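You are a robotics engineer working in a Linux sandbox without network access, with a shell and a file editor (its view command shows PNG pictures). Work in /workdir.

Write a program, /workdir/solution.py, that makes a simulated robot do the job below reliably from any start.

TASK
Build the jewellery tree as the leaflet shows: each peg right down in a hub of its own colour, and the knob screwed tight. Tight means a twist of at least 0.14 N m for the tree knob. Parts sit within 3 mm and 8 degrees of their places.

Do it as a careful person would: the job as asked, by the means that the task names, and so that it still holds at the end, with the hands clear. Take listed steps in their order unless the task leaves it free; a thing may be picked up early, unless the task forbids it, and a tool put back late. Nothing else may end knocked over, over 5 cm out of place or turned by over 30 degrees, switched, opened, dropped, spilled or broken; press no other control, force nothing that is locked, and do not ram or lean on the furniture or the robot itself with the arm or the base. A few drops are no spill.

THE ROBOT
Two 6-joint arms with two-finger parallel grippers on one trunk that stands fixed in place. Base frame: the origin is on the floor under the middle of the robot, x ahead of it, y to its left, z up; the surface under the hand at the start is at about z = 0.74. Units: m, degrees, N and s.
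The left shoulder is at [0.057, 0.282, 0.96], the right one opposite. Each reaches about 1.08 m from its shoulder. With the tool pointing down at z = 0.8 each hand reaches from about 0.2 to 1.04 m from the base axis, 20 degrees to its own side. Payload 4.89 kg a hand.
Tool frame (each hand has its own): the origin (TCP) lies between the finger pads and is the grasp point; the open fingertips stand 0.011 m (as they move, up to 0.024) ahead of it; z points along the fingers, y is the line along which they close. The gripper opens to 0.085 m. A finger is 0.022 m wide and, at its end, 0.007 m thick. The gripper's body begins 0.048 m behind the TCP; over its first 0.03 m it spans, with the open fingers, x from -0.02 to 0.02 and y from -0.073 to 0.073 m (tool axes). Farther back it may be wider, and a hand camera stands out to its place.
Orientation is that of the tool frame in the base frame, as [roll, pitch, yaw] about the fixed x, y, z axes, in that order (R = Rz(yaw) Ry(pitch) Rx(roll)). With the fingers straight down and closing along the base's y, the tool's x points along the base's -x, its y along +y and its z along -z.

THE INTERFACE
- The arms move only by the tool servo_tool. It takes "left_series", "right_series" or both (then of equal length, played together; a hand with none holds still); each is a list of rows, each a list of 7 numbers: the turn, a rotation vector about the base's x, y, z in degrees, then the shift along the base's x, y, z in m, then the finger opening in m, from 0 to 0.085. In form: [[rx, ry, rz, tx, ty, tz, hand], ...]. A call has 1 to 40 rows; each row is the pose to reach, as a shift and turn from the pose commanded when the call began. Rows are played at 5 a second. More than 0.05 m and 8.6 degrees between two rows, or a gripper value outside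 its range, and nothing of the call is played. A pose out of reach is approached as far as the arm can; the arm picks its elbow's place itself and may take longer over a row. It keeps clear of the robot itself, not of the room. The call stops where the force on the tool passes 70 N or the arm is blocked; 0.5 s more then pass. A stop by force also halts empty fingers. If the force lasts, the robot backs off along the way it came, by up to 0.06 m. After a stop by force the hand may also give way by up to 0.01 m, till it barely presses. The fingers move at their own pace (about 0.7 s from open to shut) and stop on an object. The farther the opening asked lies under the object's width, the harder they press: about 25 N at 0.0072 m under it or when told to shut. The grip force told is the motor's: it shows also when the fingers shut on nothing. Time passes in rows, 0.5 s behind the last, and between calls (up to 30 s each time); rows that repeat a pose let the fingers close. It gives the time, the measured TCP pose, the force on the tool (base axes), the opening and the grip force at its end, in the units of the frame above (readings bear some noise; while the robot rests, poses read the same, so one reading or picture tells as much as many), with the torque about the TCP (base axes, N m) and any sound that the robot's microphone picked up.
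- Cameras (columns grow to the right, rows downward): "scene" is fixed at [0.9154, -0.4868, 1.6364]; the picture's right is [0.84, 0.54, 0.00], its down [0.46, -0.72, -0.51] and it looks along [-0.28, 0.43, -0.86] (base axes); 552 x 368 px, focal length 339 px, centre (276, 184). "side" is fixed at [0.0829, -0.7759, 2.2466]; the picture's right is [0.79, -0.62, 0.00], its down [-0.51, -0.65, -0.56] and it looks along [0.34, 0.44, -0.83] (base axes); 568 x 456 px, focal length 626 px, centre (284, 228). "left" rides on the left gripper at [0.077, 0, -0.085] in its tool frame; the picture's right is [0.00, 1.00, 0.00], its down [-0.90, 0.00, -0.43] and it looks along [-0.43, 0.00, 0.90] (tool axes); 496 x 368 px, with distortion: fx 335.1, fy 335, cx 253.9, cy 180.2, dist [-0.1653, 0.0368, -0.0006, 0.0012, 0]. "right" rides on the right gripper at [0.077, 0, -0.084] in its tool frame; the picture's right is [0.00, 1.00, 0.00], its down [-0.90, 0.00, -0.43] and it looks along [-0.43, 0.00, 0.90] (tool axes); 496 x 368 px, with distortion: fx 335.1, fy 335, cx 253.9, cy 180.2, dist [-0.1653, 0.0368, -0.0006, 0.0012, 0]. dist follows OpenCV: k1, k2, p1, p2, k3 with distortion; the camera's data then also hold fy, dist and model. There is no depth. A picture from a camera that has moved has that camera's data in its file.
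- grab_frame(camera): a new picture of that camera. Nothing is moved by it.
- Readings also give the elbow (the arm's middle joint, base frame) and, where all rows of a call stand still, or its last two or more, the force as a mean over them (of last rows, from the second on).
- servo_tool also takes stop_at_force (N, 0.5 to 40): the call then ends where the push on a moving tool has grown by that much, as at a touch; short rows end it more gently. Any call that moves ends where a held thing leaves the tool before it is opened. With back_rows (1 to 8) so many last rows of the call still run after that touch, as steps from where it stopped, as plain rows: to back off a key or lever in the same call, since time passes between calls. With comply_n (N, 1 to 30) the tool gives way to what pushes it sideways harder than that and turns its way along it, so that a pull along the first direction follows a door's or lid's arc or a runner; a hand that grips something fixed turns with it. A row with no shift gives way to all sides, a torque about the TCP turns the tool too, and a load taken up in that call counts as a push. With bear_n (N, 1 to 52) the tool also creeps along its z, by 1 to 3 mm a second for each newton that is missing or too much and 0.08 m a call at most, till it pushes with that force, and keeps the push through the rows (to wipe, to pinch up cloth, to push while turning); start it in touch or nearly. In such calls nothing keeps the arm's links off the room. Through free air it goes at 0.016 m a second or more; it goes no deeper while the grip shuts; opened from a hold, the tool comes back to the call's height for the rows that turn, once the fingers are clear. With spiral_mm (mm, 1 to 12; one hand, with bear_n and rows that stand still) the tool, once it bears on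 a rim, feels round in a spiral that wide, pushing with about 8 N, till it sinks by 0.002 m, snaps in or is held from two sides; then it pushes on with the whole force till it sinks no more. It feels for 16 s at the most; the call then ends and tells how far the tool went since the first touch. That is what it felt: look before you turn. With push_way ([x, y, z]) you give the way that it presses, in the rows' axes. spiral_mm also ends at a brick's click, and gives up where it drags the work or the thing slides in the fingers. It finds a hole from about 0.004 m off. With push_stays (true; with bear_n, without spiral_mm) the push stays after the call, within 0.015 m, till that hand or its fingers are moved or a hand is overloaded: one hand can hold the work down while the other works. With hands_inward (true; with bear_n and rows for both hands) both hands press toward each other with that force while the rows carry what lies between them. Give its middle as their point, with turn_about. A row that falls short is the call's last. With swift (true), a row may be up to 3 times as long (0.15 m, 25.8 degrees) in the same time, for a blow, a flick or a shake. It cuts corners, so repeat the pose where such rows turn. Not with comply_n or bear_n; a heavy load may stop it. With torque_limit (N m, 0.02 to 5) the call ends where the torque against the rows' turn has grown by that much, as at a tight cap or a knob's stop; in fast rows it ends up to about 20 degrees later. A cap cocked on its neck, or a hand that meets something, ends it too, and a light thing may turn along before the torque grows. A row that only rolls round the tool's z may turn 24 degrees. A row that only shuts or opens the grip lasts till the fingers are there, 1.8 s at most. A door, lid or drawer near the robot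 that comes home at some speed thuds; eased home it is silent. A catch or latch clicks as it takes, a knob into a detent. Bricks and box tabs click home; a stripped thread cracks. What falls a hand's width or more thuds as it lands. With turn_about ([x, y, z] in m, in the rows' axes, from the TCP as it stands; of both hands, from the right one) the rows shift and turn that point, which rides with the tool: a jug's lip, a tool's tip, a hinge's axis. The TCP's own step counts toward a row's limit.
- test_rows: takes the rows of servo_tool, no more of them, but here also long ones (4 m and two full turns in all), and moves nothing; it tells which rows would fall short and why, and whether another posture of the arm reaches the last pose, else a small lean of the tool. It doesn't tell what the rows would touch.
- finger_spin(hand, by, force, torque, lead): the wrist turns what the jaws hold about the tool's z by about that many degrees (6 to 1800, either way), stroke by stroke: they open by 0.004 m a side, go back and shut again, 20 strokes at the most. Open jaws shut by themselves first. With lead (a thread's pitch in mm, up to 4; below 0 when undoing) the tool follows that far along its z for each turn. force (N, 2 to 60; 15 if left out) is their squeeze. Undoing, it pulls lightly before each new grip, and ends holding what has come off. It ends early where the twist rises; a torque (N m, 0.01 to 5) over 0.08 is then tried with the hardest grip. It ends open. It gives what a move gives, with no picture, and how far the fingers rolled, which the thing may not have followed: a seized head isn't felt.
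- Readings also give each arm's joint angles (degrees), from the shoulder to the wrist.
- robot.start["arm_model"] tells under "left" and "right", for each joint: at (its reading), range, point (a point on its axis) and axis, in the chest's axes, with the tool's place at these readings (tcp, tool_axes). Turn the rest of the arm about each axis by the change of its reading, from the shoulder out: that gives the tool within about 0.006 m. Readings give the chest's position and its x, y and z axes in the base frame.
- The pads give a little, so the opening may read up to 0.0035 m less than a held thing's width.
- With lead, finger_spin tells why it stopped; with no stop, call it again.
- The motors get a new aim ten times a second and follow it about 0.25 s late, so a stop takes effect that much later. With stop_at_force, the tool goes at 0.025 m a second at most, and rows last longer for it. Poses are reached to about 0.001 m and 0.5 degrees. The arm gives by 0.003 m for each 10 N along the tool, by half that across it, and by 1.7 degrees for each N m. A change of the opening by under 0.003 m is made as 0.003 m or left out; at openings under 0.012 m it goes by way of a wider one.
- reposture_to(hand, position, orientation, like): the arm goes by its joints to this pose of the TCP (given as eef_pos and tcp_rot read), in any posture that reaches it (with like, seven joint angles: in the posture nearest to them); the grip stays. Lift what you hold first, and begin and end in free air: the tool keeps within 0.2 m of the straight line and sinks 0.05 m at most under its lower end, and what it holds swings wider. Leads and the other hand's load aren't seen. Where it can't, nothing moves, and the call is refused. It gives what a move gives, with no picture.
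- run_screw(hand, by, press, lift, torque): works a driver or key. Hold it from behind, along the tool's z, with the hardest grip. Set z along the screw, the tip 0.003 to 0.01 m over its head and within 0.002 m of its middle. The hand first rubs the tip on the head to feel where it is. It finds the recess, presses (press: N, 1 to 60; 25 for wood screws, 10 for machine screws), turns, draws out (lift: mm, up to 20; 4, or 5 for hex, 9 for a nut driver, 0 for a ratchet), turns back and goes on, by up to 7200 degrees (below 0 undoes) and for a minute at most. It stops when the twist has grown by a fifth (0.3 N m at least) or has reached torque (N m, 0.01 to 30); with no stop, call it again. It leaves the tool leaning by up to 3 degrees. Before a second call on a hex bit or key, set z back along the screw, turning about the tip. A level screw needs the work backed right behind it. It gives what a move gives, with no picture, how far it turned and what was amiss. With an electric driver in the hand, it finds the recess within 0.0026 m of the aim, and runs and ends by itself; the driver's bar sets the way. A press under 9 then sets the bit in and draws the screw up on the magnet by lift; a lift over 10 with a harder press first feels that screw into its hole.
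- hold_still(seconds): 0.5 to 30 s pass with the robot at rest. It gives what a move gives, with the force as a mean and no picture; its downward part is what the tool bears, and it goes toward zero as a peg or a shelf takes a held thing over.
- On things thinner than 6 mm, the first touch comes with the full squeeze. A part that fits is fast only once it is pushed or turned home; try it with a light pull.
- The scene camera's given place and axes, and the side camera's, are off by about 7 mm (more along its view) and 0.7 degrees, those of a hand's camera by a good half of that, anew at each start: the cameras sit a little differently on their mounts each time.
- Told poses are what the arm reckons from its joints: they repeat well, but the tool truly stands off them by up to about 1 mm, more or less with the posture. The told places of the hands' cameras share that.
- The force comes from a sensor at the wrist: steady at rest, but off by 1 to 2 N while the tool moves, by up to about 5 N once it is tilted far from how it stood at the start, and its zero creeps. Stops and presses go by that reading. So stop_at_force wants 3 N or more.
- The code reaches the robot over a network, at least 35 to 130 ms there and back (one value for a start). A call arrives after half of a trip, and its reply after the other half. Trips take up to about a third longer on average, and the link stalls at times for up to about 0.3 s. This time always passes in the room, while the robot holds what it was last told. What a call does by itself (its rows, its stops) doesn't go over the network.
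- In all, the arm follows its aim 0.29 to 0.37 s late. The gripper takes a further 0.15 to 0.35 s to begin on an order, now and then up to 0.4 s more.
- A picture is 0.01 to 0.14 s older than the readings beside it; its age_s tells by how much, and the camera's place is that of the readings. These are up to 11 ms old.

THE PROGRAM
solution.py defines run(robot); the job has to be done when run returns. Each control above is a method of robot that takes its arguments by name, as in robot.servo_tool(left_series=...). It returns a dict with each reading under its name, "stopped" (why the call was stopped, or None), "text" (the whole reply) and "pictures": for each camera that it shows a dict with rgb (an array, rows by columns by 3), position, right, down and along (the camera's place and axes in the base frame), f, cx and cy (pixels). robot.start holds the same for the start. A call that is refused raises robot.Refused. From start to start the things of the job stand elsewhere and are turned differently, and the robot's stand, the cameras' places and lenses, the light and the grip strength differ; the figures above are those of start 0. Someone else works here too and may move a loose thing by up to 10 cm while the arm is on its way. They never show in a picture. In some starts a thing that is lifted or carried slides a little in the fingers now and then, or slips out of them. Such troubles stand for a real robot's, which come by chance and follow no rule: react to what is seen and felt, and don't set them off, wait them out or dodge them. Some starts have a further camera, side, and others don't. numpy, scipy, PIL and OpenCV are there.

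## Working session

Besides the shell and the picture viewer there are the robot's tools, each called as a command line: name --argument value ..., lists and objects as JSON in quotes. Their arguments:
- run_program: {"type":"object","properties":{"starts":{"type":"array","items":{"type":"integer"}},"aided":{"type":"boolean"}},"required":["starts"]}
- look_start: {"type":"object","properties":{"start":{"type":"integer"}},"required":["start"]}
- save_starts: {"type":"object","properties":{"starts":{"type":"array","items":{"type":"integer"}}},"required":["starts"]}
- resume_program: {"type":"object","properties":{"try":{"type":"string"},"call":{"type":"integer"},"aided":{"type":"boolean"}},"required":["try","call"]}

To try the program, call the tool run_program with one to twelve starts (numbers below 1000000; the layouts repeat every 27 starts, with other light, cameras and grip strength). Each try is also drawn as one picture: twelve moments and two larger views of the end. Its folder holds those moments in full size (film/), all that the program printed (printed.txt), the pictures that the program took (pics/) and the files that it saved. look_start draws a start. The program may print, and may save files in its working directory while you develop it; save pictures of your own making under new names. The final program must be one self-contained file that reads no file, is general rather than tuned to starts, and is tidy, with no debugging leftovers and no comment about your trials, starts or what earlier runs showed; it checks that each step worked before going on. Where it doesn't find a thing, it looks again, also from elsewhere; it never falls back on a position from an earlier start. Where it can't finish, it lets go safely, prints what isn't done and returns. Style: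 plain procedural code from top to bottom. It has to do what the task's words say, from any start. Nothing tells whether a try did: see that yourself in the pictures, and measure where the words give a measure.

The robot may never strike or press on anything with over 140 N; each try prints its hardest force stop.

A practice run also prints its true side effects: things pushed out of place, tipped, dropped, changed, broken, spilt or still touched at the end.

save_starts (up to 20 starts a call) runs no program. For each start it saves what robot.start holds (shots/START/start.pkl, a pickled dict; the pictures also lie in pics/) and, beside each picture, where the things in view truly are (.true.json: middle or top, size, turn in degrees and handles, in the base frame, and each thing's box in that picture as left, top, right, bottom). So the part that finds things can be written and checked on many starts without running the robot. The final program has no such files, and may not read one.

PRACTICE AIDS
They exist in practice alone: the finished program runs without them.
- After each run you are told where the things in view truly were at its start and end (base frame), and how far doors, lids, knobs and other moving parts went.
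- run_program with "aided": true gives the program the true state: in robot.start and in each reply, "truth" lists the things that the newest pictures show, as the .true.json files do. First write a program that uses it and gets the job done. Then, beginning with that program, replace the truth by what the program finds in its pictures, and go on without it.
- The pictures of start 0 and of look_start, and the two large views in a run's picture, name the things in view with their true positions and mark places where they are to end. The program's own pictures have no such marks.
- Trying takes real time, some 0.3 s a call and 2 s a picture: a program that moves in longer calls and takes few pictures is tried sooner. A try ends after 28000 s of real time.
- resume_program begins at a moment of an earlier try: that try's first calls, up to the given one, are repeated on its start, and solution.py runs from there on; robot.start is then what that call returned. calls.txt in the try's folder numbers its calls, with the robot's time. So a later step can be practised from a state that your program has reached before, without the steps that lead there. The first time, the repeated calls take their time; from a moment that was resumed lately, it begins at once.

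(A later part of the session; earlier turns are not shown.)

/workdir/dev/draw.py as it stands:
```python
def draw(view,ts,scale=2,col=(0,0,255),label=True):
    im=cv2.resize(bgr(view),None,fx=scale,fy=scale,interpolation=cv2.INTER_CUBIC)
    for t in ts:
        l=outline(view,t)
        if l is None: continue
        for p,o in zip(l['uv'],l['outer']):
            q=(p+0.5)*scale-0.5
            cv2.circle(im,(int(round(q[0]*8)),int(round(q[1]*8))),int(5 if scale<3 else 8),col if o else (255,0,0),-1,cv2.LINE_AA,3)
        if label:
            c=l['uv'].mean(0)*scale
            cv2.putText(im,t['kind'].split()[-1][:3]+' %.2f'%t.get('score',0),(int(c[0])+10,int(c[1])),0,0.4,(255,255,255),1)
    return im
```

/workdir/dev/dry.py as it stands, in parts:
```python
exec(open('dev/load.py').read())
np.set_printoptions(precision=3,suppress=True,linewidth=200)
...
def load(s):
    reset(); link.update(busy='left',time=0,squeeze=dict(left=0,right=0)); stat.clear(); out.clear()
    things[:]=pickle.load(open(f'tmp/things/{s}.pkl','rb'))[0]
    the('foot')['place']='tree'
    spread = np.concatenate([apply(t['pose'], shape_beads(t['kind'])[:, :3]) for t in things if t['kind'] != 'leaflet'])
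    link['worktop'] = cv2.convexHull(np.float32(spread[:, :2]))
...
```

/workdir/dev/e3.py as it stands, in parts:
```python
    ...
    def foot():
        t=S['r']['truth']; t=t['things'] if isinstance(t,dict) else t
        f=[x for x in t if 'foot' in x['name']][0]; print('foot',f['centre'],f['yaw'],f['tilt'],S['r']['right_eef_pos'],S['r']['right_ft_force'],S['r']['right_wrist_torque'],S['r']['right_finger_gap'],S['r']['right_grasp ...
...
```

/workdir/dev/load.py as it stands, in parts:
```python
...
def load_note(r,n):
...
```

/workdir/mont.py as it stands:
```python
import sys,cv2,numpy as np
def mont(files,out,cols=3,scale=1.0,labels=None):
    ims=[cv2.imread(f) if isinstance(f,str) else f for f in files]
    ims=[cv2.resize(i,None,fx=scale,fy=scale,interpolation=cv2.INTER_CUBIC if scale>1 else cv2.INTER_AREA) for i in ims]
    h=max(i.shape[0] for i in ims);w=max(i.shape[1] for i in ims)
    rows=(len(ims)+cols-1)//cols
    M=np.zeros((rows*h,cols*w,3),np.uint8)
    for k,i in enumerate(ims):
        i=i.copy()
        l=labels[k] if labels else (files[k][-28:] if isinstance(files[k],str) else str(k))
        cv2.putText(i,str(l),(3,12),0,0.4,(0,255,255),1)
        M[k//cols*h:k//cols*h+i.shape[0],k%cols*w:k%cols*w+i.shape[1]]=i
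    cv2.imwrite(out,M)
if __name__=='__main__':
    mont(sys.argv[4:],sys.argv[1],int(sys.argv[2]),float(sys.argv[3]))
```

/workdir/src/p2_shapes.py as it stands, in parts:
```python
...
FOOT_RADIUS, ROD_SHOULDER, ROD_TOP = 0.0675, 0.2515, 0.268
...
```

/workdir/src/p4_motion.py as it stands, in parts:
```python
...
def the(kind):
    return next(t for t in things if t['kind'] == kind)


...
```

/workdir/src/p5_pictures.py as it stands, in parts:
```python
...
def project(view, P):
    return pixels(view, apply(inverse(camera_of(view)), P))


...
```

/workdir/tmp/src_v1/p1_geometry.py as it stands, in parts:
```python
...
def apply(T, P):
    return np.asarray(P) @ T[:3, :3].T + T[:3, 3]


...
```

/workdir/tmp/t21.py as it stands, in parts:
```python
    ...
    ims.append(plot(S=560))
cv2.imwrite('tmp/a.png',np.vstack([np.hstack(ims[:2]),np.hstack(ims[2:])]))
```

run_program --starts '[32,34,40,50,51]'

```text
start 32: the program crashed; ended at 1534 s after 791 calls; force stops 0; side effects: tree knob is still touched; picture: runs/026_start32/film.png
truly, at the start (base frame, m): marble tree foot middle [0.845, 0.055, 0.874], turned 142.0 degrees; ring dish middle [0.669, -0.039, 0.752], turned -93.0 degrees; brass spacer middle [0.632, 0.184, 0.758], turned 60.0 degrees; teal tree peg middle [0.744, 0.474, 0.759], turned -101.0 degrees; teal tree peg middle [0.735, 0.43, 0.759], turned -101.0 degrees; teal tree peg middle [0.728, 0.391, 0.759], turned -101.0 degrees; teal tree peg middle [0.719, 0.348, 0.759], turned -101.0 degrees; teal tree hub middle [0.799, -0.107, 0.757], turned -10.0 degrees; brass spacer middle [1.006, -0.161, 0.758], turned 169.0 degrees; pink tree peg middle [0.863, 0.41, 0.759], turned -76.0 degrees; pink tree peg middle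 [0.873, 0.369, 0.759], turned -76.0 degrees; pink tree peg middle [0.883, 0.326, 0.759], turned -76.0 degrees; pink tree peg middle [0.893, 0.285, 0.759], turned -76.0 degrees; pink tree hub middle [0.857, -0.237, 0.757], turned -112.0 degrees; brass spacer middle [0.671, 0.046, 0.758], turned 36.0 degrees; yellow tree peg middle [0.654, -0.191, 0.759], turned -98.0 degrees
truly, at the end (base frame, m): marble tree foot middle [0.66, -0.06, 0.874], turned 145.0 degrees; ring dish middle [0.66, -0.06, 0.774], turned -39.0 degrees; brass spacer middle [0.66, -0.06, 0.944], turned 108.0 degrees; teal tree peg middle [0.65, -0.003, 0.867], turned -13.0 degrees; teal tree peg middle [0.603, -0.069, 0.867], turned 94.0 degrees; teal tree peg middle [0.669, -0.116, 0.867], turned -154.0 degrees; teal tree peg middle [0.716, -0.05, 0.867], turned -84.0 degrees; teal tree hub middle [0.66, -0.06, 0.839], turned 54.0 degrees; brass spacer middle [0.661, -0.059, 0.804], turned -132.0 degrees; pink tree peg middle [0.688, -0.019, 0.93], turned -131.0 degrees; pink tree peg middle [0.631, -0.1, 0.931], turned 174.0 degrees; pink tree peg middle [0.619, -0.031, 0.93], turned 118.0 degrees; pink tree peg middle [0.7, -0.088, 0.931], turned -152.0 degrees; pink tree hub middle [0.66, -0.06, 0.909], turned -36.0 degrees; brass spacer middle [0.66, -0.06, 0.874], turned 135.0 degrees; yellow tree peg middle [0.667, -0.101, 0.994], turned -160.0 degrees
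The spacer is not where it was; looking for it.
Mishap: the spacer slipped out of the left hand.
The teal hub caught; lining it up again.
The teal hub caught; lining it up again.
The teal hub caught; lining it up again.
Mishap: the teal hub does not go into its place.
The yellow peg caught; lining it up again.
Traceback (most recent call last):
  File "solution.py", line 1900, in run
    build()
    ~~~~~^^
  File "solution.py", line 1879, in build
    persist(check_knob)
    ~~~~~~~^^^^^^^^^^^^
  File "solution.py", line 1858, in persist
    return step(*args)
  File "solution.py", line 1833, in check_knob
    add('knob', 1)
    ~~~^^^^^^^^^^^
  File "solution.py", line 1811, in add
    mount(fetch(kind))
    ~~~~~^^^^^^^^^^^^^
  File "solution.py", line 1771, in mount
    if bring_home(hand, seat):
       ~~~~~~~~~~^^^^^^^^^^^^
  File "solution.py", line 1750, in screw
    more, why = spin_knob(hand, 1800, torque=TIGHT[rolled > needed + 500])
                                             ~~~~~^^^^^^^^^^^^^^^^^^^^^^^
TypeError: tuple indices must be integers or slices, not numpy.bool

start 34: the program ran to its end; ended at 1297 s after 665 calls; force stops 0; side effects: none; picture: runs/026_start34/film.png
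truly, at the start (base frame, m): marble tree foot middle [0.787, 0.165, 0.874], turned 0.0 degrees; ring dish middle [0.952, -0.033, 0.752], turned 60.0 degrees; brass spacer middle [0.811, -0.016, 0.758], turned 163.0 degrees; teal tree peg middle [0.699, 0.43, 0.759], turned -71.0 degrees; teal tree peg middle [0.714, 0.388, 0.759], turned -71.0 degrees; teal tree peg middle [0.727, 0.351, 0.759], turned -71.0 degrees; teal tree peg middle [0.742, 0.309, 0.759], turned -71.0 degrees; teal tree hub middle [0.727, -0.044, 0.757], turned 156.0 degrees; brass spacer middle [0.663, -0.161, 0.758], turned 159.0 degrees; pink tree peg middle [0.897, 0.452, 0.759], turned -76.0 degrees; pink tree peg middle [0.907, 0.411, 0.759], turned -76.0 degrees; pink tree peg middle [0.918, 0.369, 0.759], turned -76.0 degrees; pink tree peg middle [0.928, 0.328, 0.759], turned -76.0 degrees; pink tree hub middle [0.892, -0.175, 0.757], turned 90.0 degrees; brass spacer middle [0.697, 0.021, 0.758], turned 110.0 degrees; yellow tree peg middle [0.64, -0.226, 0.759], turned -74.0 degrees
truly, at the end (base frame, m): marble tree foot middle [0.662, -0.079, 0.874], turned 0.0 degrees; ring dish middle [0.661, -0.079, 0.774], turned 42.0 degrees; brass spacer middle [0.811, -0.016, 0.758], turned 163.0 degrees; teal tree peg middle [0.622, -0.119, 0.867], turned 131.0 degrees; teal tree peg middle [0.702, -0.038, 0.867], turned -59.0 degrees; teal tree peg middle [0.702, -0.119, 0.867], turned -148.0 degrees; teal tree peg middle [0.621, -0.038, 0.867], turned 63.0 degrees; teal tree hub middle [0.662, -0.079, 0.839], turned -180.0 degrees; brass spacer middle [0.663, -0.079, 0.804], turned 160.0 degrees; pink tree peg middle [0.898, 0.45, 0.759], turned -76.0 degrees; pink tree peg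 middle [0.908, 0.409, 0.759], turned -76.0 degrees; pink tree peg middle [0.919, 0.368, 0.759], turned -76.0 degrees; pink tree peg middle [0.926, 0.326, 0.759], turned -76.0 degrees; pink tree hub middle [0.662, -0.079, 0.909], turned 3.0 degrees; brass spacer middle [0.662, -0.079, 0.874], turned 62.0 degrees; yellow tree peg middle [0.64, -0.226, 0.759], turned -74.0 degrees
The teal peg caught; lining it up again.
No good grip on the pink hub; looking again.
The pink hub is not where it was; looking for it.
The pink hub caught; lining it up again.
The pink hub caught; lining it up again.
The pink hub caught; lining it up again.
Mishap: the pink hub does not go into its place.
Mishap: the teal hub is not to be seen on the rod.
Mishap: the teal hub is not to be seen on the rod.
The pink hub caught; lining it up again.
Mishap: the tree is not where it was.
Mishap: the tree is not where it was.
Mishap: the tree is not where it was.
Mishap: the pink hub is not to be seen on the rod.
Mishap: the foot is not to be seen.
Stopped: too many mishaps in one step. Not done: pink peg, pink peg, pink peg, pink peg, spacer, yellow hub, yellow peg, yellow peg, yellow peg, yellow peg, knob.

start 40: the program crashed; ended at 1204 s after 660 calls; force stops 0; side effects: tree knob is still touched; picture: runs/026_start40/film.png
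truly, at the start (base frame, m): marble tree foot middle [0.856, -0.094, 0.874], turned -110.0 degrees; ring dish middle [0.678, 0.003, 0.752], turned 51.0 degrees; brass spacer middle [0.825, -0.384, 0.758], turned 126.0 degrees; teal tree peg middle [0.663, 0.303, 0.759], turned -67.0 degrees; teal tree peg middle [0.681, 0.262, 0.759], turned -67.0 degrees; teal tree peg middle [0.697, 0.226, 0.759], turned -67.0 degrees; teal tree peg middle [0.714, 0.185, 0.759], turned -67.0 degrees; teal tree hub middle [0.801, -0.23, 0.757], turned 93.0 degrees; brass spacer middle [1.003, -0.258, 0.758], turned 172.0 degrees; pink tree peg middle [0.861, 0.212, 0.759], turned -64.0 degrees; pink tree peg middle [0.88, 0.174, 0.759], turned -64.0 degrees; pink tree peg middle [0.899, 0.134, 0.759], turned -64.0 degrees; pink tree peg middle [0.918, 0.097, 0.759], turned -64.0 degrees; pink tree hub middle [0.903, -0.325, 0.757], turned -1.0 degrees; brass spacer middle [0.973, -0.202, 0.758], turned -66.0 degrees; yellow tree peg middle [0.642, -0.342, 0.759], turned -72.0 degrees
truly, at the end (base frame, m): marble tree foot middle [0.7, -0.016, 0.874], turned -110.0 degrees; ring dish middle [0.7, -0.016, 0.774], turned 31.0 degrees; brass spacer middle [0.701, -0.016, 0.804], turned 123.0 degrees; teal tree peg middle [0.724, -0.068, 0.867], turned -151.0 degrees; teal tree peg middle [0.751, 0.008, 0.867], turned -79.0 degrees; teal tree peg middle [0.648, -0.04, 0.867], turned 122.0 degrees; teal tree peg middle [0.675, 0.036, 0.867], turned 18.0 degrees; teal tree hub middle [0.7, -0.016, 0.839], turned 70.0 degrees; brass spacer middle [0.7, -0.016, 0.944], turned 151.0 degrees; pink tree peg middle [0.682, -0.062, 0.931], turned 165.0 degrees; pink tree peg middle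 [0.718, 0.03, 0.931], turned -64.0 degrees; pink tree peg middle [0.654, 0.002, 0.931], turned 150.0 degrees; pink tree peg middle [0.746, -0.033, 0.931], turned -129.0 degrees; pink tree hub middle [0.7, -0.016, 0.909], turned -21.0 degrees; brass spacer middle [0.701, -0.016, 0.874], turned -86.0 degrees; yellow tree peg middle [0.738, 0.002, 0.994], turned -37.0 degrees
Traceback (most recent call last):
  File "solution.py", line 1900, in run
    build()
    ~~~~~^^
  File "solution.py", line 1879, in build
    persist(check_knob)
    ~~~~~~~^^^^^^^^^^^^
  File "solution.py", line 1858, in persist
    return step(*args)
  File "solution.py", line 1833, in check_knob
    add('knob', 1)
    ~~~^^^^^^^^^^^
  File "solution.py", line 1811, in add
    mount(fetch(kind))
    ~~~~~^^^^^^^^^^^^^
  File "solution.py", line 1771, in mount
    if bring_home(hand, seat):
       ~~~~~~~~~~^^^^^^^^^^^^
  File "solution.py", line 1750, in screw
    more, why = spin_knob(hand, 1800, torque=TIGHT[rolled > needed + 500])
                                             ~~~~~^^^^^^^^^^^^^^^^^^^^^^^
TypeError: tuple indices must be integers or slices, not numpy.bool

start 50: the program crashed; ended at 1188 s after 681 calls; force stops 0; side effects: tree knob is still touched; picture: runs/026_start50/film.png
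truly, at the start (base frame, m): marble tree foot middle [0.711, -0.09, 0.874], turned -87.0 degrees; ring dish middle [0.552, 0.006, 0.752], turned 100.0 degrees; brass spacer middle [0.746, -0.448, 0.758], turned 59.0 degrees; teal tree peg middle [0.576, 0.306, 0.759], turned -73.0 degrees; teal tree peg middle [0.589, 0.264, 0.759], turned -73.0 degrees; teal tree peg middle [0.601, 0.226, 0.759], turned -73.0 degrees; teal tree peg middle [0.614, 0.184, 0.759], turned -73.0 degrees; teal tree hub middle [0.643, -0.232, 0.757], turned 145.0 degrees; brass spacer middle [0.59, -0.156, 0.758], turned 69.0 degrees; pink tree peg middle [0.762, 0.272, 0.759], turned -81.0 degrees; pink tree peg middle [0.768, 0.23, 0.759], turned -81.0 degrees; pink tree peg middle [0.775, 0.186, 0.759], turned -81.0 degrees; pink tree peg middle [0.782, 0.145, 0.759], turned -81.0 degrees; pink tree hub middle [0.783, -0.37, 0.757], turned 128.0 degrees; brass spacer middle [0.512, -0.111, 0.758], turned -14.0 degrees; yellow tree peg middle [0.566, -0.345, 0.759], turned -83.0 degrees
truly, at the end (base frame, m): marble tree foot middle [0.683, -0.038, 0.874], turned -87.0 degrees; ring dish middle [0.683, -0.038, 0.774], turned 20.0 degrees; brass spacer middle [0.683, -0.038, 0.944], turned 91.0 degrees; teal tree peg middle [0.726, -0.076, 0.867], turned -148.0 degrees; teal tree peg middle [0.645, -0.081, 0.867], turned 156.0 degrees; teal tree peg middle [0.64, 0.0, 0.867], turned 15.0 degrees; teal tree peg middle [0.721, 0.005, 0.867], turned -57.0 degrees; teal tree hub middle [0.683, -0.038, 0.839], turned -176.0 degrees; brass spacer middle [0.683, -0.038, 0.874], turned -16.0 degrees; pink tree peg middle [0.686, -0.088, 0.93], turned 156.0 degrees; pink tree peg middle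 [0.633, -0.041, 0.93], turned 80.0 degrees; pink tree peg middle [0.68, 0.012, 0.931], turned 9.0 degrees; pink tree peg middle [0.732, -0.035, 0.931], turned -78.0 degrees; pink tree hub middle [0.683, -0.038, 0.909], turned -177.0 degrees; brass spacer middle [0.683, -0.038, 0.804], turned -11.0 degrees; yellow tree peg middle [0.711, -0.007, 0.994], turned -28.0 degrees
No good grip on the dish; looking again.
Traceback (most recent call last):
  File "solution.py", line 1900, in run
    build()
    ~~~~~^^
  File "solution.py", line 1879, in build
    persist(check_knob)
    ~~~~~~~^^^^^^^^^^^^
  File "solution.py", line 1858, in persist
    return step(*args)
  File "solution.py", line 1833, in check_knob
    add('knob', 1)
    ~~~^^^^^^^^^^^
  File "solution.py", line 1811, in add
    mount(fetch(kind))
    ~~~~~^^^^^^^^^^^^^
  File "solution.py", line 1771, in mount
    if bring_home(hand, seat):
       ~~~~~~~~~~^^^^^^^^^^^^
  File "solution.py", line 1750, in screw
    more, why = spin_knob(hand, 1800, torque=TIGHT[rolled > needed + 500])
                                             ~~~~~^^^^^^^^^^^^^^^^^^^^^^^
TypeError: tuple indices must be integers or slices, not numpy.bool

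start 51: the program crashed; ended at 1460 s after 734 calls; force stops 0; side effects: tree knob is still touched; picture: runs/026_start51/film.png
truly, at the start (base frame, m): marble tree foot middle [0.95, -0.032, 0.874], turned -104.0 degrees; ring dish middle [0.772, 0.134, 0.752], turned 150.0 degrees; brass spacer middle [0.66, 0.185, 0.758], turned 180.0 degrees; teal tree peg middle [0.66, 0.424, 0.759], turned -119.0 degrees; teal tree peg middle [0.638, 0.385, 0.759], turned -119.0 degrees; teal tree peg middle [0.618, 0.351, 0.759], turned -119.0 degrees; teal tree peg middle [0.597, 0.312, 0.759], turned -119.0 degrees; teal tree hub middle [0.651, -0.041, 0.757], turned -63.0 degrees; brass spacer middle [0.653, 0.101, 0.758], turned -35.0 degrees; pink tree peg middle [0.811, 0.465, 0.759], turned -93.0 degrees; pink tree peg middle [0.809, 0.423, 0.759], turned -93.0 degrees; pink tree peg middle [0.807, 0.379, 0.759], turned -93.0 degrees; pink tree peg middle [0.804, 0.337, 0.759], turned -93.0 degrees; pink tree hub middle [0.89, -0.182, 0.757], turned 178.0 degrees; brass spacer middle [0.75, -0.146, 0.758], turned 8.0 degrees; yellow tree peg middle [0.623, -0.162, 0.759], turned -89.0 degrees
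truly, at the end (base frame, m): marble tree foot middle [0.685, -0.009, 0.874], turned -106.0 degrees; ring dish middle [0.685, -0.009, 0.774], turned 107.0 degrees; brass spacer middle [0.685, -0.009, 0.804], turned -178.0 degrees; teal tree peg middle [0.657, 0.041, 0.867], turned 3.0 degrees; teal tree peg middle [0.635, -0.037, 0.867], turned 112.0 degrees; teal tree peg middle [0.735, 0.019, 0.867], turned -87.0 degrees; teal tree peg middle [0.712, -0.059, 0.867], turned -88.0 degrees; teal tree hub middle [0.685, -0.009, 0.839], turned -106.0 degrees; pink tree peg middle [0.637, 0.004, 0.931], turned 68.0 degrees; pink tree peg middle [0.698, 0.039, 0.931], turned -21.0 degrees; pink tree peg middle [0.671, -0.057, 0.931], turned 171.0 degrees; pink tree peg middle [0.732, -0.022, 0.931], turned -136.0 degrees; pink tree hub middle [0.684, -0.009, 0.909], turned 164.0 degrees; brass spacer middle [0.685, -0.009, 0.944], turned -66.0 degrees; yellow tree peg middle [0.705, -0.046, 0.994], turned -141.0 degrees; yellow tree peg middle [0.648, -0.03, 0.994], turned 130.0 degrees
The pink peg caught; lining it up again.
No good grip on the yellow peg; looking again.
No good grip on the yellow peg; looking again.
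No good grip on the yellow peg; looking again.
No good grip on the yellow peg; looking again.
No good grip on the yellow peg; looking again.
Traceback (most recent call last):
  File "solution.py", line 1900, in run
    build()
    ~~~~~^^
  File "solution.py", line 1879, in build
    persist(check_knob)
    ~~~~~~~^^^^^^^^^^^^
  File "solution.py", line 1858, in persist
    return step(*args)
  File "solution.py", line 1833, in check_knob
    add('knob', 1)
    ~~~^^^^^^^^^^^
  File "solution.py", line 1811, in add
    mount(fetch(kind))
    ~~~~~^^^^^^^^^^^^^
  File "solution.py", line 1771, in mount
    if bring_home(hand, seat):
       ~~~~~~~~~~^^^^^^^^^^^^
  File "solution.py", line 1750, in screw
    more, why = spin_knob(hand, 1800, torque=TIGHT[rolled > needed + 500])
                                             ~~~~~^^^^^^^^^^^^^^^^^^^^^^^
TypeError: tuple indices must be integers or slices, not numpy.bool
```

```bash
cd /workdir; sed -i 's/TIGHT\[rolled > needed + 500\]/TIGHT[0] if rolled < needed + 500 else TIGHT[1]/' src/p9a_actions.py; grep -v -E "^thread .* False|^step" runs/026_start32/log.txt | cut -c1-220 | sed -n 1,62p
```

```text
things #001
tree foot [0.8821 0.0079 0.194] [-0.0007 -0.2493 0.0058] 0.9736 #002
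square 0.9993 [0.8449 0.0558] 1.373 -37.57 
look dish [2.56 -0.07 -0.32] [-0.0413 -0.0704 -0.0188] 0.9644 #004
grip dish right False 0.0237 [-0.72 -0.95 0.17] 38 [-8.38 0 33.38] [0.7071 0 -0.7071] #005
held dish [-0.6 -0.39 -1.37] [0.0671 -0.0088 -0.0622] 0.6593 #006
tree foot [0.02 0.23 1.69] [0.01 0.015 -0.0231] 0.9211 #007
entry dish right 0 90 0.1948 1.677 
landed True [0.15 0.08 1.43] [-0.39 0.59 3.02] 
look spacer [-0.0372 -0.0988 -0.0018] [-0.0007 -0 -0.0001] 0 #009
tree foot [-0.6572 0.3057 0.1834] [0.0641 0.0347 -0.0232] 0.8639 #010
tree foot [1.183 -0.17 0.2237] [0.0955 -0.1126 -0.002] 0.9753 #011
square 0.9135 [0.8451 0.0555] 1.005 -36.62 
on rod spacer (0.1154 0.3571 283) (-39.36 0.3586) 
survey ((spacer 0.8071 [0.6423 0.0895 0.758] 1 False)) () #012
look spacer [0.2222 0.1809 -0.4055] [0.0098 -0.0967 0.0299] 0.9669 #013
grip spacer left False 0.0205 [-0.21 -1.92 2.1] 37.7 [-8.57 0 34.57] [0.7071 0 -0.7071] #014
TROUBLE the spacer slipped out of the left hand 204.3 #015
tree foot [-0.8339 0.8159 0.7072] [0.0775 0.0432 -0.0237] 0.8494 #016
tree foot [1.282 0.0412 0.417] [0.0784 -0.1317 0.0016] 0.9766 #017
square 0.9273 [0.8451 0.0557] 2.97 -33.67 
on rod spacer (0.08438 0.3581 287) (-36.51 0.3698) 
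survey ((spacer 0.786 [0.7275 0.0822 0.7503] 0.0001416 False)) () #018
look spacer [1.35 0.24 -0.72] [0.012 -0.0823 0.0765] 0.9706 #020
grip spacer right False 0.0208 [-0.95 -0.03 -0.71] 38.4 [-8.57 0 34.57] [0.7071 0 -0.7071] #021
held spacer [0.2 -0.31 -1.31] [0.0018 0.4885 -0.0028] 0.9837 #022
tree foot [0.1238 1.002 0.9218] [0.0139 0.0227 -0.0297] 0.8403 #023
entry spacer right 0 90 0.1973 2.044 
landed True [-0.12 -0.28 1.38] [0.92 -0.01 0.82] 
look teal hub [0.633 -0.1466 0.0411] [0.0272 -0.0647 -0.3838] 0.8505 #025
grip teal hub right False 0.0381 [-1.24 -0.04 -0.24] 37.2 [-7.31 0 37.31] [0.7071 0 -0.7071] #026
held teal hub [-0.6117 -0.8066 -1.012] [0.53 2.42 0.94] 0.936 #027
tree foot [0.0526 -0.1374 0.7629] [0.0107 0.0108 -0.0251] 0.8546 #028
entry teal hub right 0 90 0.1227 4.838 
thread 0.03 True [0.32 0.55 171.3] [-1.64 0.94 1.55] 
CAUGHT teal hub #029
held teal hub [-0.1339 -0.3021 0.2725] [0.2031 -0.0606 0.308] 0.9332 #030
tree foot [-0.4307 -0.8754 1.121] [0.0097 0.0053 -0.025] 0.8873 #031
entry teal hub right 0 90 1.621 0.5812 
thread 0.03 True [-0.22 0.09 170.8] [1.97 0.02 2.1] 
CAUGHT teal hub #032
held teal hub [0.1176 0.4209 -0.3337] [-0.1444 0.1394 -0.2183] 0.937 #033
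tree foot [-0.1766 0.2593 0.9805] [0.0122 0.0137 -0.0249] 0.873 #034
entry teal hub right 0 90 3.122 0.7658 
thread 0.03 True [-0.28 0.08 171.1] [0.47 0.19 1.2] 
CAUGHT teal hub #035
TROUBLE the teal hub does not go into its place 368.1 #036
put teal hub [-0.3032 0.0013 0.3194] [-1 -0.3 0.2] 
tree foot [-0.518 0.1013 0.1737] [0.0731 0.0554 -0.03] 0.8309 #037
tree foot [1.037 -0.2849 0.3611] [0.0954 -0.1519 -0.0051] 0.9733 #038
square 0.9307 [0.845 0.0552] -1.876 -35.68 
survey () () #039
look teal hub [0.2059 0.2333 0.2529] [-0.0032 -0.2443 0.291] 0.7126 #041
grip teal hub right False 0.0381 [-0.47 0.3 0.18] 36.8 [-7.31 0 37.31] [0.7071 0 -0.7071] #042
held teal hub [-0.6467 -0.9107 0.732] [-0.12 -2.37 -0.88] 0.8389 #043
tree foot [0.2637 1.072 1.19] [0.012 0.0175 -0.0346] 0.9111 #044
entry teal hub right 0 90 0.1224 4.731 
landed True [0.24 -0.11 3.61] [0.95 0.62 -0.11] 
tree foot [-0.0481 -0.024 1.17] [-0.01 -0.0077 0.0008] 0.973 #045
grip foot right False 0.0099 [-2.31 -0.57 -1.31] 37.3 [-0 -9.75 211] [0 0.7431 -0.6691] #046
put foot [-0.1 -0.3 -0.2] [0.7 -1 -10.8] 
tree foot [1.57 0.09 0.4] [0.0757 -0.1645 -0.0021] 0.9706 #047
```

```bash
cd /workdir && grep -v -E "^thread .* False" runs/026_start34/log.txt | cut -c1-200 | sed -n '/^socket teal 3/,$p' | grep -v "^socket teal . .* (0 " | tail -n +8 | head -100
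```

```text
1.0:-0.0/0 1.7:1.6/0 2.8:3.1/1 4.0:4.1/0 5.2:5.1/1 7.8:7.7/1 12.0:8.1/1 14.0:8.0/1 16.2:8.1/1 17.9:7.9/1 18.4:10.5/1 18.5:13.5/2 pressed True 8.044 18.52 13.54 
step teal peg 328.7 #028
look teal peg [0.5831 0.1399 -0.2058] [0.0185 -0.0528 0.1224] 0.9155 #029
grip teal peg left False 0.01 [-1.4 0.08 1.49] 28.6 [-17.76 -3.13 62.51] [0.8259 0.1456 -0.5446] #030
held teal peg [-1.124 0.1792 0.0378] [-0.0374 -0.152 -0.061] 0.9111 #031
tree teal hub [-0.1516 -0.5094 0.1071] [-0.051 -0.1191 -0.3237] 0.8854 #032
entry teal peg left 1 -35 0.3828 1.373 
0.9:0.2/0 1.9:2.5/0 2.0:7.0/0 2.2:13.0/1 CAUGHT teal peg #033
held teal peg [0.7352 0.1955 -0.3021] [-0.0276 0.4887 -0.0321] 0.9058 #034
tree teal hub [-0.2908 1.045 0.3697] [-0.0712 0.0352 -0.0465] 0.8853 #035
entry teal peg left 1 14.96 0.3973 1.503 
0.9:0.2/0 2.2:1.6/1 2.8:3.2/0 4.0:5.1/1 4.7:6.3/1 7.8:10.0/1 11.8:11.7/1 13.6:11.7/1 16.0:12.0/0 18.0:11.7/1 18.9:13.5/1 19.0:20.2/1 pressed True 11.74 19.05 20.22 
step teal peg 394.2 #036
look teal peg [0.63 -1.42 -0.34] [0.0324 -0.0924 0.0516] 0.9328 #037
grip teal peg left False 0.01 [-1.77 0.34 2.17] 28.8 [-16.4 -5.01 63.98] [0.7107 0.2173 -0.6691] #038
held teal peg [0.0016 -0.2063 -0.5614] [-0.0995 -0.094 -0.1171] 0.8465 #039
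tree teal hub [0.1914 -1.299 0.0649] [-0.2322 -0.2825 -0.0071] 0.8695 #040
entry teal peg left 2 8 0.3108 0.8496 
1.3:0.4/1 1.9:2.9/1 1.9:4.4/1 4.2:3.6/1 5.3:4.6/1 8.8:7.0/1 12.4:7.1/1 14.0:7.2/1 16.2:7.1/1 18.3:7.3/1 18.4:11.3/2 18.6:16.0/2 pressed True 7.103 18.58 16.04 
step teal peg 449.4 #041
look teal peg [0.18 -1.93 -0.51] [0.0417 -0.1192 0.0561] 0.9487 #042
grip teal peg left False 0.01 [-1.44 0.17 1.82] 28.7 [-17.76 -3.13 62.51] [0.8259 0.1456 -0.5446] #043
held teal peg [0.3736 -0.0042 -0.6356] [-0.0664 0.2914 -0.0863] 0.9725 #044
tree teal hub [1.06 0.3471 -0.3836] [0.1183 0.2327 -0.0051] 0.8727 #045
entry teal peg left 3 -35 0.4849 1.171 
1.0:0.2/0 2.1:1.5/1 3.4:2.4/0 4.4:2.7/0 5.9:3.7/1 9.4:5.2/2 13.7:5.1/1 14.8:5.1/1 17.4:5.3/1 18.3:8.1/1 18.6:10.6/2 pressed True 5.128 18.57 10.56 
tree foot [-0.4846 -0.3705 0.0275] [-0.0091 -0.0087 -0.051] 0.9693 #046
square 0.9662 [0.6628 -0.079] 1.266 1.415 
tree teal hub [-0.4564 0.4074 -0.4657] [0.1213 0.0893 -1.231] 0.945 #047
socket teal 0 -0.2705 (0.9533 0 114) (51.68 0.9369) [-0.2575 0.0381 -0] 
socket teal 1 -0.1123 (0.9526 0 114) (51.59 0.9361) [-0.1869 -0.1531 -0] 
socket teal 2 -0.3154 (0.9735 0 114) (53.98 0.9567) [0.2952 0.0836 0] 
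socket teal 3 -0.3496 (0.9443 0.0883 114) (50.93 0.928) [-0.1142 -0.0942 -0] 
tier #048
step spacer 514.4 #049
look spacer [0.5713 0.0574 -0.6131] [-0.0975 -0.0392 0.0292] 0.9657 #050
grip spacer left False 0.0208 [-0.27 2.63 -1.43] 28.4 [-6.06 6.06 34.57] [0.5 -0.5 -0.7071] #051
held spacer [0.34 0.65 -1.82] [-0.026 -0.756 0.0177] 0.9139 #052
tree foot [0.4804 -0.2691 0.6958] [-0.0025 0.0109 0.0025] 0.9218 #053
entry spacer left 0 315 0.2041 3.019 
landed True [0.414 -0.228 0.6366] [-0.68 0.45 0.95] 
step pink hub 561.8 #054
look pink hub [-0.05 1.5 0.53] [0.1126 -0.0303 -0.1147] 0.8891 #055
grip pink hub right False 0 [-0.48 -0.26 -0.45] 22.3 [-5.17 -5.17 37.31] [0.5 0.5 -0.7071] #056
look pink hub [0.0131 0.1842 0.006] [0.0001 0.0004 -0.0091] 0 #057
tree foot [-0.52 -0.44 1.68] [-0.082 -0.091 -0.0253] 0.863 #058
tree foot [-1.005 0.2972 -0.2761] [-0.0007 -0.0344 -0.0007] 0.9674 #059
square 0.9329 [0.6604 -0.0794] 4.164 5.556 
tree teal hub [0.7103 1.089 -0.5672] [0.06 -0.01 -4.11] 0.9081 #060
socket teal 0 -0.3005 (0.8818 0.08332 114) (43.62 0.8666) [-0.1939 -0.0433 -0] 
socket teal 1 -0.3119 (0.9385 0 114) (49.58 0.9223) [-0.1731 0.0637 -0] 
socket teal 2 -0.3067 (0.9022 0.1311 114) (46.23 0.8866) [0.3281 -0.0604 0] 
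socket teal 3 -0.1831 (0.9285 0 114) (48.85 0.9125) [-0.0638 0.0649 0] 
tier #061
on rod pink hub (0 0.2705 292) (-125.3 0.1432) 
survey ((pink hub 0.8464 [0.9473 -0.2346 0.7571] 1 False)) () #062
look pink hub [0.2871 1.012 0.6275] [0.1128 -0.09 -0.1023] 0.8779 #063
grip pink hub right False 0.038 [-0.79 0.01 -0.28] 28.1 [-5.17 -5.17 37.31] [0.5 0.5 -0.7071] #064
held pink hub [0.6451 0.2142 -0.0059] [1.09 2.62 0.55] 0.7976 #065
tree foot [1.34 -0.1 1.18] [-0.0219 -0.0224 -0.0111] 0.8922 #066
entry pink hub right 0 0 0.1139 4.379 
thread 0.03 True [0.37 0.14 100.3] [-2.07 0.76 1.16] 
CAUGHT pink hub #067
held pink hub [0.2707 -0.8475 -0.5609] [-0.2319 -0.0367 0.2459] 0.8015 #068
tree foot [-0.43 -1.4 1.24] [-0.0075 0.0063 -0.012] 0.8798 #069
entry pink hub right 0 270 0.1185 1.526 
thread 0.02 True [0.07 0.1 103.6] [-0.4 0.28 1.29] 
CAUGHT pink hub #070
held pink hub [0.12 0.67 3.74] [-1.02 -3.78 -0.66] 0.8764 #071
tree foot [-0.47 0.96 1.45] [0.0091 -0.0069 -0.0093] 0.9127 #072
held pink hub [0.2021 -0.1212 -0.1556] [0.6433 -0.0382 0.3685] 0.9137 #073
tree foot [0.4 -0.49 1.82] [0.0148 -0.014 -0.0104] 0.9253 #074
entry pink hub right 0 90 0.163 0.5713 
thread 0.02 True [-0.39 0.59 101.1] [-0.94 0.82 11.32] 
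CAUGHT pink hub #075
TROUBLE the pink hub does not go into its place 715.7 #076
put pink hub [-0.02 -0.06 3.35] [-0.5 0.2 0.4] 
tree foot [0.59 -0.29 1.37] [-0.0014 -0.1117 -0.0442] 0.857 #077
tree foot [-0.894 0.599 0.0148] [0.0595 -0.071 -0.0079] 0.9676 #078
square 0.8393 [0.6626 -0.0784] -27.7 -22.24 
tree teal hub [-1.01 0.1529 -0.0313] [0.02 -0.03 -4.28] 0.3396 #079
TROUBLE the teal hub is not to be seen on the rod 777.1 #080
tree foot [-0.0914 -0.5089 0.0929] [0.0839 0.1184 0.0021] 0.7092 #081
tree foot [-1.29 0.8838 -0.2928] [-0.1502 -0.0124 -0.0057] 0.8564 #082
square 0.7177 [0.6636 -0.0768] 11.42 -10.83 
tree teal hub [-0.0543 -0.5473 0.0034] [0.01 0.01 -3.74] 0.3499 #083
TROUBLE the teal hub is not to be seen on the rod 824.9 #084
tree foot [1.203 -1.28 0.2428] [0.0039 0.1102 0.0041] 0.7222 #085
tree foot [-1.54 0.45 -0.25] [0.0177 0.0484 -0.0019] 0.8642 #086
square 0.9564 [0.6607 -0.0793] 25.03 2.781 
tree teal hub [0.5968 1.297 -0.4775] [0.07 -0.01 2.67] 0.9165 #087
socket teal 0 -0.02714 (0.8851 0.0812 114) (43.99 0.8699) [-0.2749 -0.247 -0] 
socket teal 1 -0.1447 (0.9454 0.0781 114) (50.84 0.9291) [-0.2609 0.0728 -0] 
socket teal 2 0.02607 (0.9336 0.118 114) (49.74 0.9175) [0.2306 -0.26 0] 
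socket teal 3 -0.02533 (0.9426 0 114) (50.46 0.9264) [-0.1307 0.0976 -0] 
tier #088
survey () () #089
step pink hub 873.2 #090
look pink hub [0.59 1.71 0.69] [-0.0701 0.0418 -0.2182] 0.8806 #091
grip pink hub right False 0.038 [-0.82 0.49 -0.34] 28.4 [-5.17 -5.17 37.31] [0.5 0.5 -0.7071] #092
```

```bash
cd /workdir && grep -h -B1 "^square" runs/026_start*/log.txt | grep -v "^--" | paste - - | awk '{print $(NF-6),$(NF-4),$(NF-3),$(NF-2),$NF}' | tr '\n' ';'; cat > tmp/t22.py <<'EOF'
exec(open('dev/load.py').read())
ims=[]
for r,n in [('026_start32',k) for k in (2,11,17,38)]+[('026_start34',k) for k in (2,46,59,78,82,86)]:
    views,_=load_note(r,n); v=views[0]; foot=the('foot')
    c=project(v,apply(foot['pose'],(0,0,ROD_SHOULDER)))
    im=cv2.getRectSubPix(cv2.imdecode(v['png'],1)[:,:,::-1].copy(),(48,48),(float(c[0]),float(c[1])))
    im=cv2.resize(im,None,fx=6,fy=6,interpolation=cv2.INTER_CUBIC); cv2.putText(im,f'{r[-2:]}:{n}',(3,14),0,0.5,(0,0,255),1); ims.append(im)
cv2.imwrite('tmp/a.png',np.vstack([np.hstack(ims[:5]),np.hstack(ims[5:])]))
EOF
python tmp/t22.py
```

```text
#002 0.9993 [0.8449 0.0558] -37.57;#011 0.9135 [0.8451 0.0555] -36.62;#017 0.9273 [0.8451 0.0557] -33.67;#038 0.9307 [0.845 0.0552] -35.68;#047 0.9712 [0.6612 -0.0605] -35.74;#070 0.9674 [0.6594 -0.061] -34.17;#103 0.9991 [0.6585 -0.0606] -35.22;#139 0 [0.6619 -0.059] -65.24;#002 0.9999 [0.786 0.1659] -0.04227;#020 0.9929 [0.6606 -0.0786] 0.1998;#046 0.9662 [0.6628 -0.079] 1.415;#059 0.9329 [0.6604 -0.0794] 5.556;#078 0.8393 [0.6626 -0.0784] -22.24;#082 0.7177 [0.6636 -0.0768] -10.83;#086 0.9564 [0.6607 -0.0793] 2.781;#106 0.998 [0.6611 -0.0787] -0.3007;#118 0 [0.662 -0.0792] -30.31;#130 0 [0.662 -0.0793] -30.28;#002 0.9998 [0.8555 -0.0922] -19.97;#020 0.965 [0.7009 -0.0199] -19.96;#045 0.9751 [0.699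 -0.0163] -19.33;#078 0.9976 [0.6992 -0.0162] -19.88;#111 0 [0.7004 -0.0163] -49.87;#002 1 [0.7093 -0.0899] 3.075;#023 0.9659 [0.6819 -0.0391] 2.437;#048 0.9798 [0.6833 -0.0374] 2.844;#081 0.9972 [0.6817 -0.0386] 1.746;#114 0 [0.6817 -0.0375] -28.23;#002 0.997 [0.948 -0.0334] -14.43;#021 0.9518 [0.8063 -0.0259] -13.7;#022 0.9794 [0.8059 -0.026] -14.54;#028 0.9718 [0.6832 -0.0096] -15.84;#029 0.986 [0.6832 -0.0101] -13.96;#052 0.991 [0.6841 -0.0087] -14.79;#088 0.9913 [0.6834 -0.0085] -14.01;#133 0 [0.6834 -0.0122] -44.04;
```

View /workdir/tmp/a.png

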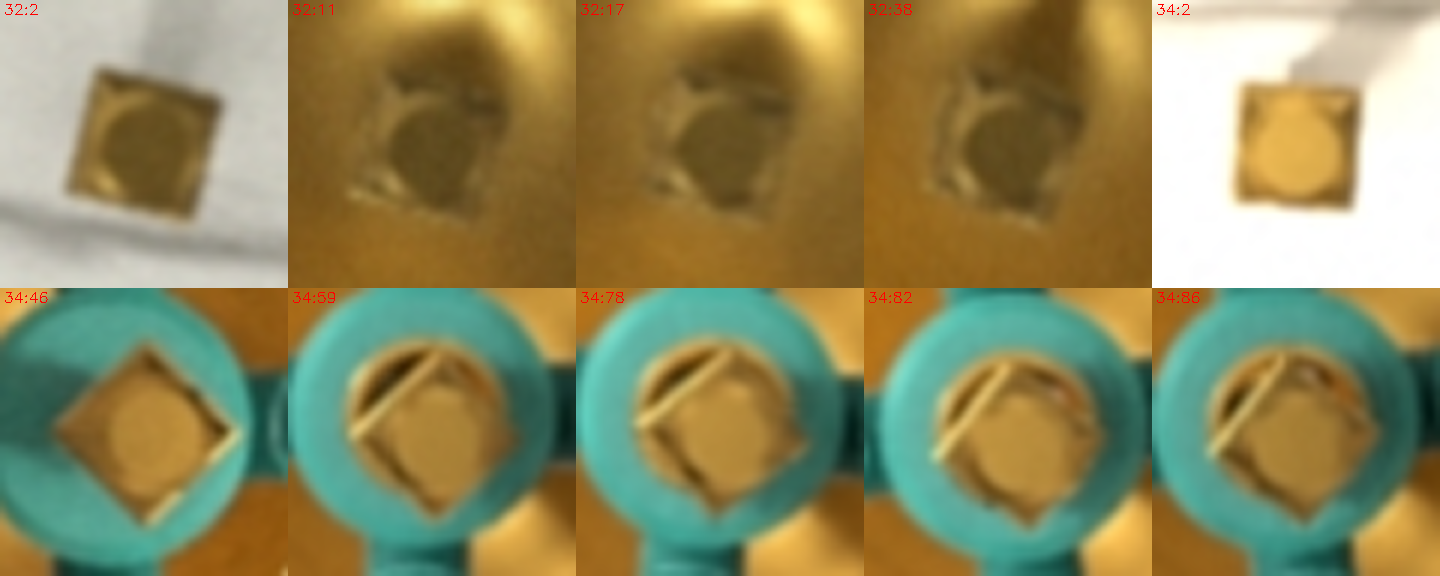

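```bash
cd /workdir && grep -v -E "^thread .* False" runs/026_start34/log.txt | cut -c1-200 | sed -n '/#092/,$p' | grep -v "^socket" | head -70
```

```text
grip pink hub right False 0.038 [-0.82 0.49 -0.34] 28.4 [-5.17 -5.17 37.31] [0.5 0.5 -0.7071] #092
held pink hub [-0.0359 -0.1819 0.2147] [0.83 3.01 0.1] 0.8304 #093
tree foot [0.73 -0.82 1.63] [-0.0041 -0.0016 -0.0268] 0.9036 #094
entry pink hub right 0 0 0.1143 4.548 
thread 0.03 True [-0.13 0.62 92.04] [0.3 0.31 11.11] 
CAUGHT pink hub #095
held pink hub [-0.283 -0.4781 -1.06] [-0.53 -2.1 -0.21] 0.8533 #096
tree foot [-0.24 -0.69 1.5] [-0.0027 0.0105 -0.0073] 0.8855 #097
entry pink hub right 0 270 0.1197 4.145 
landed True [-0.12 0.6 1.57] [0.49 -0.14 1.05] 
step pink peg 937.5 #098
look pink peg [0.6203 -0.0928 -0.3063] [0.0132 -0.0541 -0.2315] 0.9426 #099
grip pink peg left False 0.0096 [0.07 0.45 0.3] 28.3 [-19.88 -0 45] [1 0 -0] #100
held pink peg [-0.3827 0.4367 -0.1571] [-0 1.4 -0] 0.956 #101
tree pink hub [0 0 0] [0 0 -0] 0 #102
tree foot [-0.8828 -1.041 -0.0158] [-0.0008 0.001 -0] 0.8888 #103
TROUBLE the tree is not where it was 971.9 #104
put pink peg [-0.381 0.0886 -1.088] [0.5 0.3 1.3] 
tree foot [1.65 0.84 1.79] [-0.0442 -0.1047 -0.0251] 0.8709 #105
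tree foot [-0.6009 0.7518 -0.22] [0.0687 -0.1011 -0.0086] 0.9649 #106
square 0.998 [0.6611 -0.0787] -3.014 -0.3007 
tree pink hub [0.2071 0.0492 0.125] [-0 -0.12 2.97] 0.8429 #107
tier #108
survey () () #109
step pink peg 1043 #110
look pink peg [0.4712 -0.3668 -0.2586] [0.0126 -0.0511 -0.2768] 0.9377 #111
grip pink peg left False 0.01 [0.14 -0.03 0.24] 28.7 [-19.58 -3.45 45] [0.9848 0.1736 -0] #112
held pink peg [0.0994 0.1134 0.3742] [-0.03 1.44 -0.08] 0.9671 #113
tree pink hub [0 0 0] [0 -0 0] 0 #114
tree foot [-0.07 -1.36 -0.01] [-0.0011 0.0002 -0] 0.8543 #115
TROUBLE the tree is not where it was 1077 #116
put pink peg [0.2384 0.1909 -0.2689] [0 -0.4 1.4] 
tree foot [1.24 0.7 1.83] [-0.0594 -0.0813 -0.011] 0.8851 #117
tree foot [-0.3693 -0.372 -0.2874] [-0.019 0.0704 -0.001] 0.968 #118
square 0 [0.662 -0.0792] -30 -30.31 
tree pink hub [-0.4326 0.1634 -0.3189] [0.0707 0.0147 0.0816] 0.9051 #119
tier #120
survey () () #121
step pink peg 1142 #122
look pink peg [0.7997 -0.2636 -0.0943] [0.0063 -0.0262 -0.0649] 0.9661 #123
grip pink peg left False 0.0096 [0.04 0.04 0.32] 29 [-19.58 -3.46 45] [0.9847 0.1741 -0] #124
held pink peg [-0.0596 0.2769 -0.8839] [0.0014 0.045 -0.1001] 0.9678 #125
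tree pink hub [0 0 0] [-0 0 -0] 0 #126
tree foot [-0.5294 -0.9772 -0.0049] [-0.0008 0.0005 -0] 0.875 #127
TROUBLE the tree is not where it was 1175 #128
put pink peg [0.0474 0.3724 -0.1476] [-0.5 0 3.9] 
tree foot [1.39 0.85 1.98] [-0.0806 -0.0439 0.0013] 0.9115 #129
tree foot [-0.3911 -0.6455 -0.2068] [-0.0101 0.0229 0.0011] 0.9565 #130
square 0 [0.662 -0.0793] -29.96 -30.28 
tree pink hub [-0.3759 0.2228 -0.4897] [-0.111 0.095 -0.0642] 0 #131
TROUBLE the pink hub is not to be seen on the rod 1240 #132
tree foot [0.49 0.26 1.68] [-0.0581 -0.0504 0.0124] 0.9417 #133
tree foot [-0.1664 -0.3074 -0.3265] [0.0058 -0.015 -0.0064] 0 #134
tree foot [0.0443 0.9513 -0.1469] [0.0002 -0.0017 -0.0042] 0 #135
tree foot [-1.109 0.4192 -0.3068] [-0.0008 -0.005 -0.0034] 0 #136
tree foot [-0.3265 -0.3245 -0.12] [-0.0001 -0.0024 0.0013] 0 #137
tree foot [0.2264 1.103 0.0275] [-0.0003 0.0015 0.0031] 0 #138
tree foot [1.88 0.34 -0.05] [-0.0008 0.0003 0.0026] 0 #139
tree foot [3.94 -5.38 0.05] [0.0048 0.004 0.0014] 0 #140
tree foot [1.082 -0.9746 -0.2382] [0.0024 0.0018 -0.0092] 0 #141
TROUBLE the foot is not to be seen 1290 #142
TROUBLE too many mishaps in one step 1290 #143
end 1297 501 #144
```

```bash
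cd /workdir && grep -E -B2 -A1 "^grip .* (True|False 0 )" runs/026_start5*/log.txt | cut -d- -f2- | cut -c1-190 | head -50; grep -h -B4 -A4 "CAUGHT .* peg" runs/026_start{32,51}/log.txt | cut -c1-200
```

```text
step dish 67.7 #003
look dish [1.87 0.03 -0.35] [-0.0038 -0.0016 -0.0003] 0.9737 #004
1.1] 22.7 [-8.38 0 33.38] [0.7071 0 -0.7071] #005
look dish [1.55 31.8 -1.44] [0.45 -0.16 8.83] 0.07898 #006
-
step yellow peg 1159 #111
look yellow peg [-0.0205 -0.5133 0.047] [0.0001 -0.011 0.1863] 0.9316 #112
0.2 -0.2 0.8] 0 [-19.01 5.81 35] [0.9563 -0.2924 -0] #113
look yellow peg [-0.4523 -0.2598 -0.0349] [0.0003 -0.0237 -0.1014] 0.9271 #114
0.1 0.6 2.5] 0.1 [-17.22 -9.94 35] [0.866 0.5 -0] #115
look yellow peg [0.81 1.36 0.02] [0.0001 -0.0102 0.1383] 0.9321 #116
19.01 5.81 35] [0.9563 -0.2924 -0] #117
look yellow peg [-0.3138 -0.3048 -0.0423] [0.0003 -0.024 -0.1766] 0.9094 #118
17.22 -9.94 35] [0.866 0.5 -0] #119
look yellow peg [0.8 3.37 0.07] [0 -0.0025 0.1623] 0.9296 #120
0.4 0.1 0.9] 0 [-19.01 5.81 35] [0.9563 -0.2924 -0] #121
look yellow peg [1.021 -0.0548 0.1629] [0.0001 -0.0042 0.3069] 0.8728 #122
grip yellow peg right False 0.0096 [0.06 0.76 -0.05] 37.8 [-17.08 1.49 43.98] [0.7403 -0.0648 -0.6691] #133
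held yellow peg [0.65 0.52 -1.59] [0.0266 0.3567 0.0245] 0.9194 #134
tree yellow hub [0.4941 0.4667 -0.4784] [-0.0644 0.2101 -0.1236] 0.884 #135
entry yellow peg right 3 45 0.5395 2.296 
0.3:1.4/0 0.4:4.3/0 0.8:7.9/1 CAUGHT yellow peg #136
held yellow peg [-0.1823 0.4655 0.0521] [0.021 0.0186 0.0229] 0.9586 #137
tree yellow hub [0.06 -0.321 -0.1246] [-0.1003 0.1676 0.1328] 0.8565 #138
entry yellow peg right 3 60.04 0.6046 0.5531 
0.7:0.4/1 0.8:4.0/0 1.2:7.1/0 3.6:5.5/1 4.2:6.6/0 5.5:7.9/0 8.3:10.6/1 12.4:10.2/2 14.1:11.3/2 16.3:10.8/2 17.6:11.0/2 18.6:14.4/3 19.2:16.8/5 pressed True 10.23 19.17 16.78 
--
grip pink peg left False 0.0101 [-1.46 -0.58 0.44] 20.9 [-18.95 5.79 51.71] [0.8736 -0.2671 -0.4067] #082
held pink peg [0.87 0.18 -1.8] [0.1567 0.8537 0.2143] 0.9558 #083
tree pink hub [-0.5805 -0.1181 0.226] [-0.038 0.0619 0.4281] 0.9258 #084
entry pink peg left 1 42 0.4981 3.251 
0.6:0.4/0 0.8:3.3/1 0.9:5.8/2 1.2:8.6/2 CAUGHT pink peg #085
held pink peg [0.2749 -0.1811 -0.1302] [-0.0637 0.3527 -0.1074] 0.9649 #086
tree pink hub [0.9059 1.048 -0.0419] [0.029 0.0627 0.1911] 0.9006 #087
entry pink peg left 1 -37.83 0.552 0.8762 
0.9:0.6/0 1.6:3.8/0 2.6:5.5/1 3.4:6.4/1 4.9:8.3/1 7.1:11.4/1 10.1:12.3/1 15.0:12.3/1 16.9:12.4/1 18.1:12.5/1 19.0:15.2/1 20.3:16.6/2 23.2:15.7/1 pressed True 12.34 23.22 15.73 
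```

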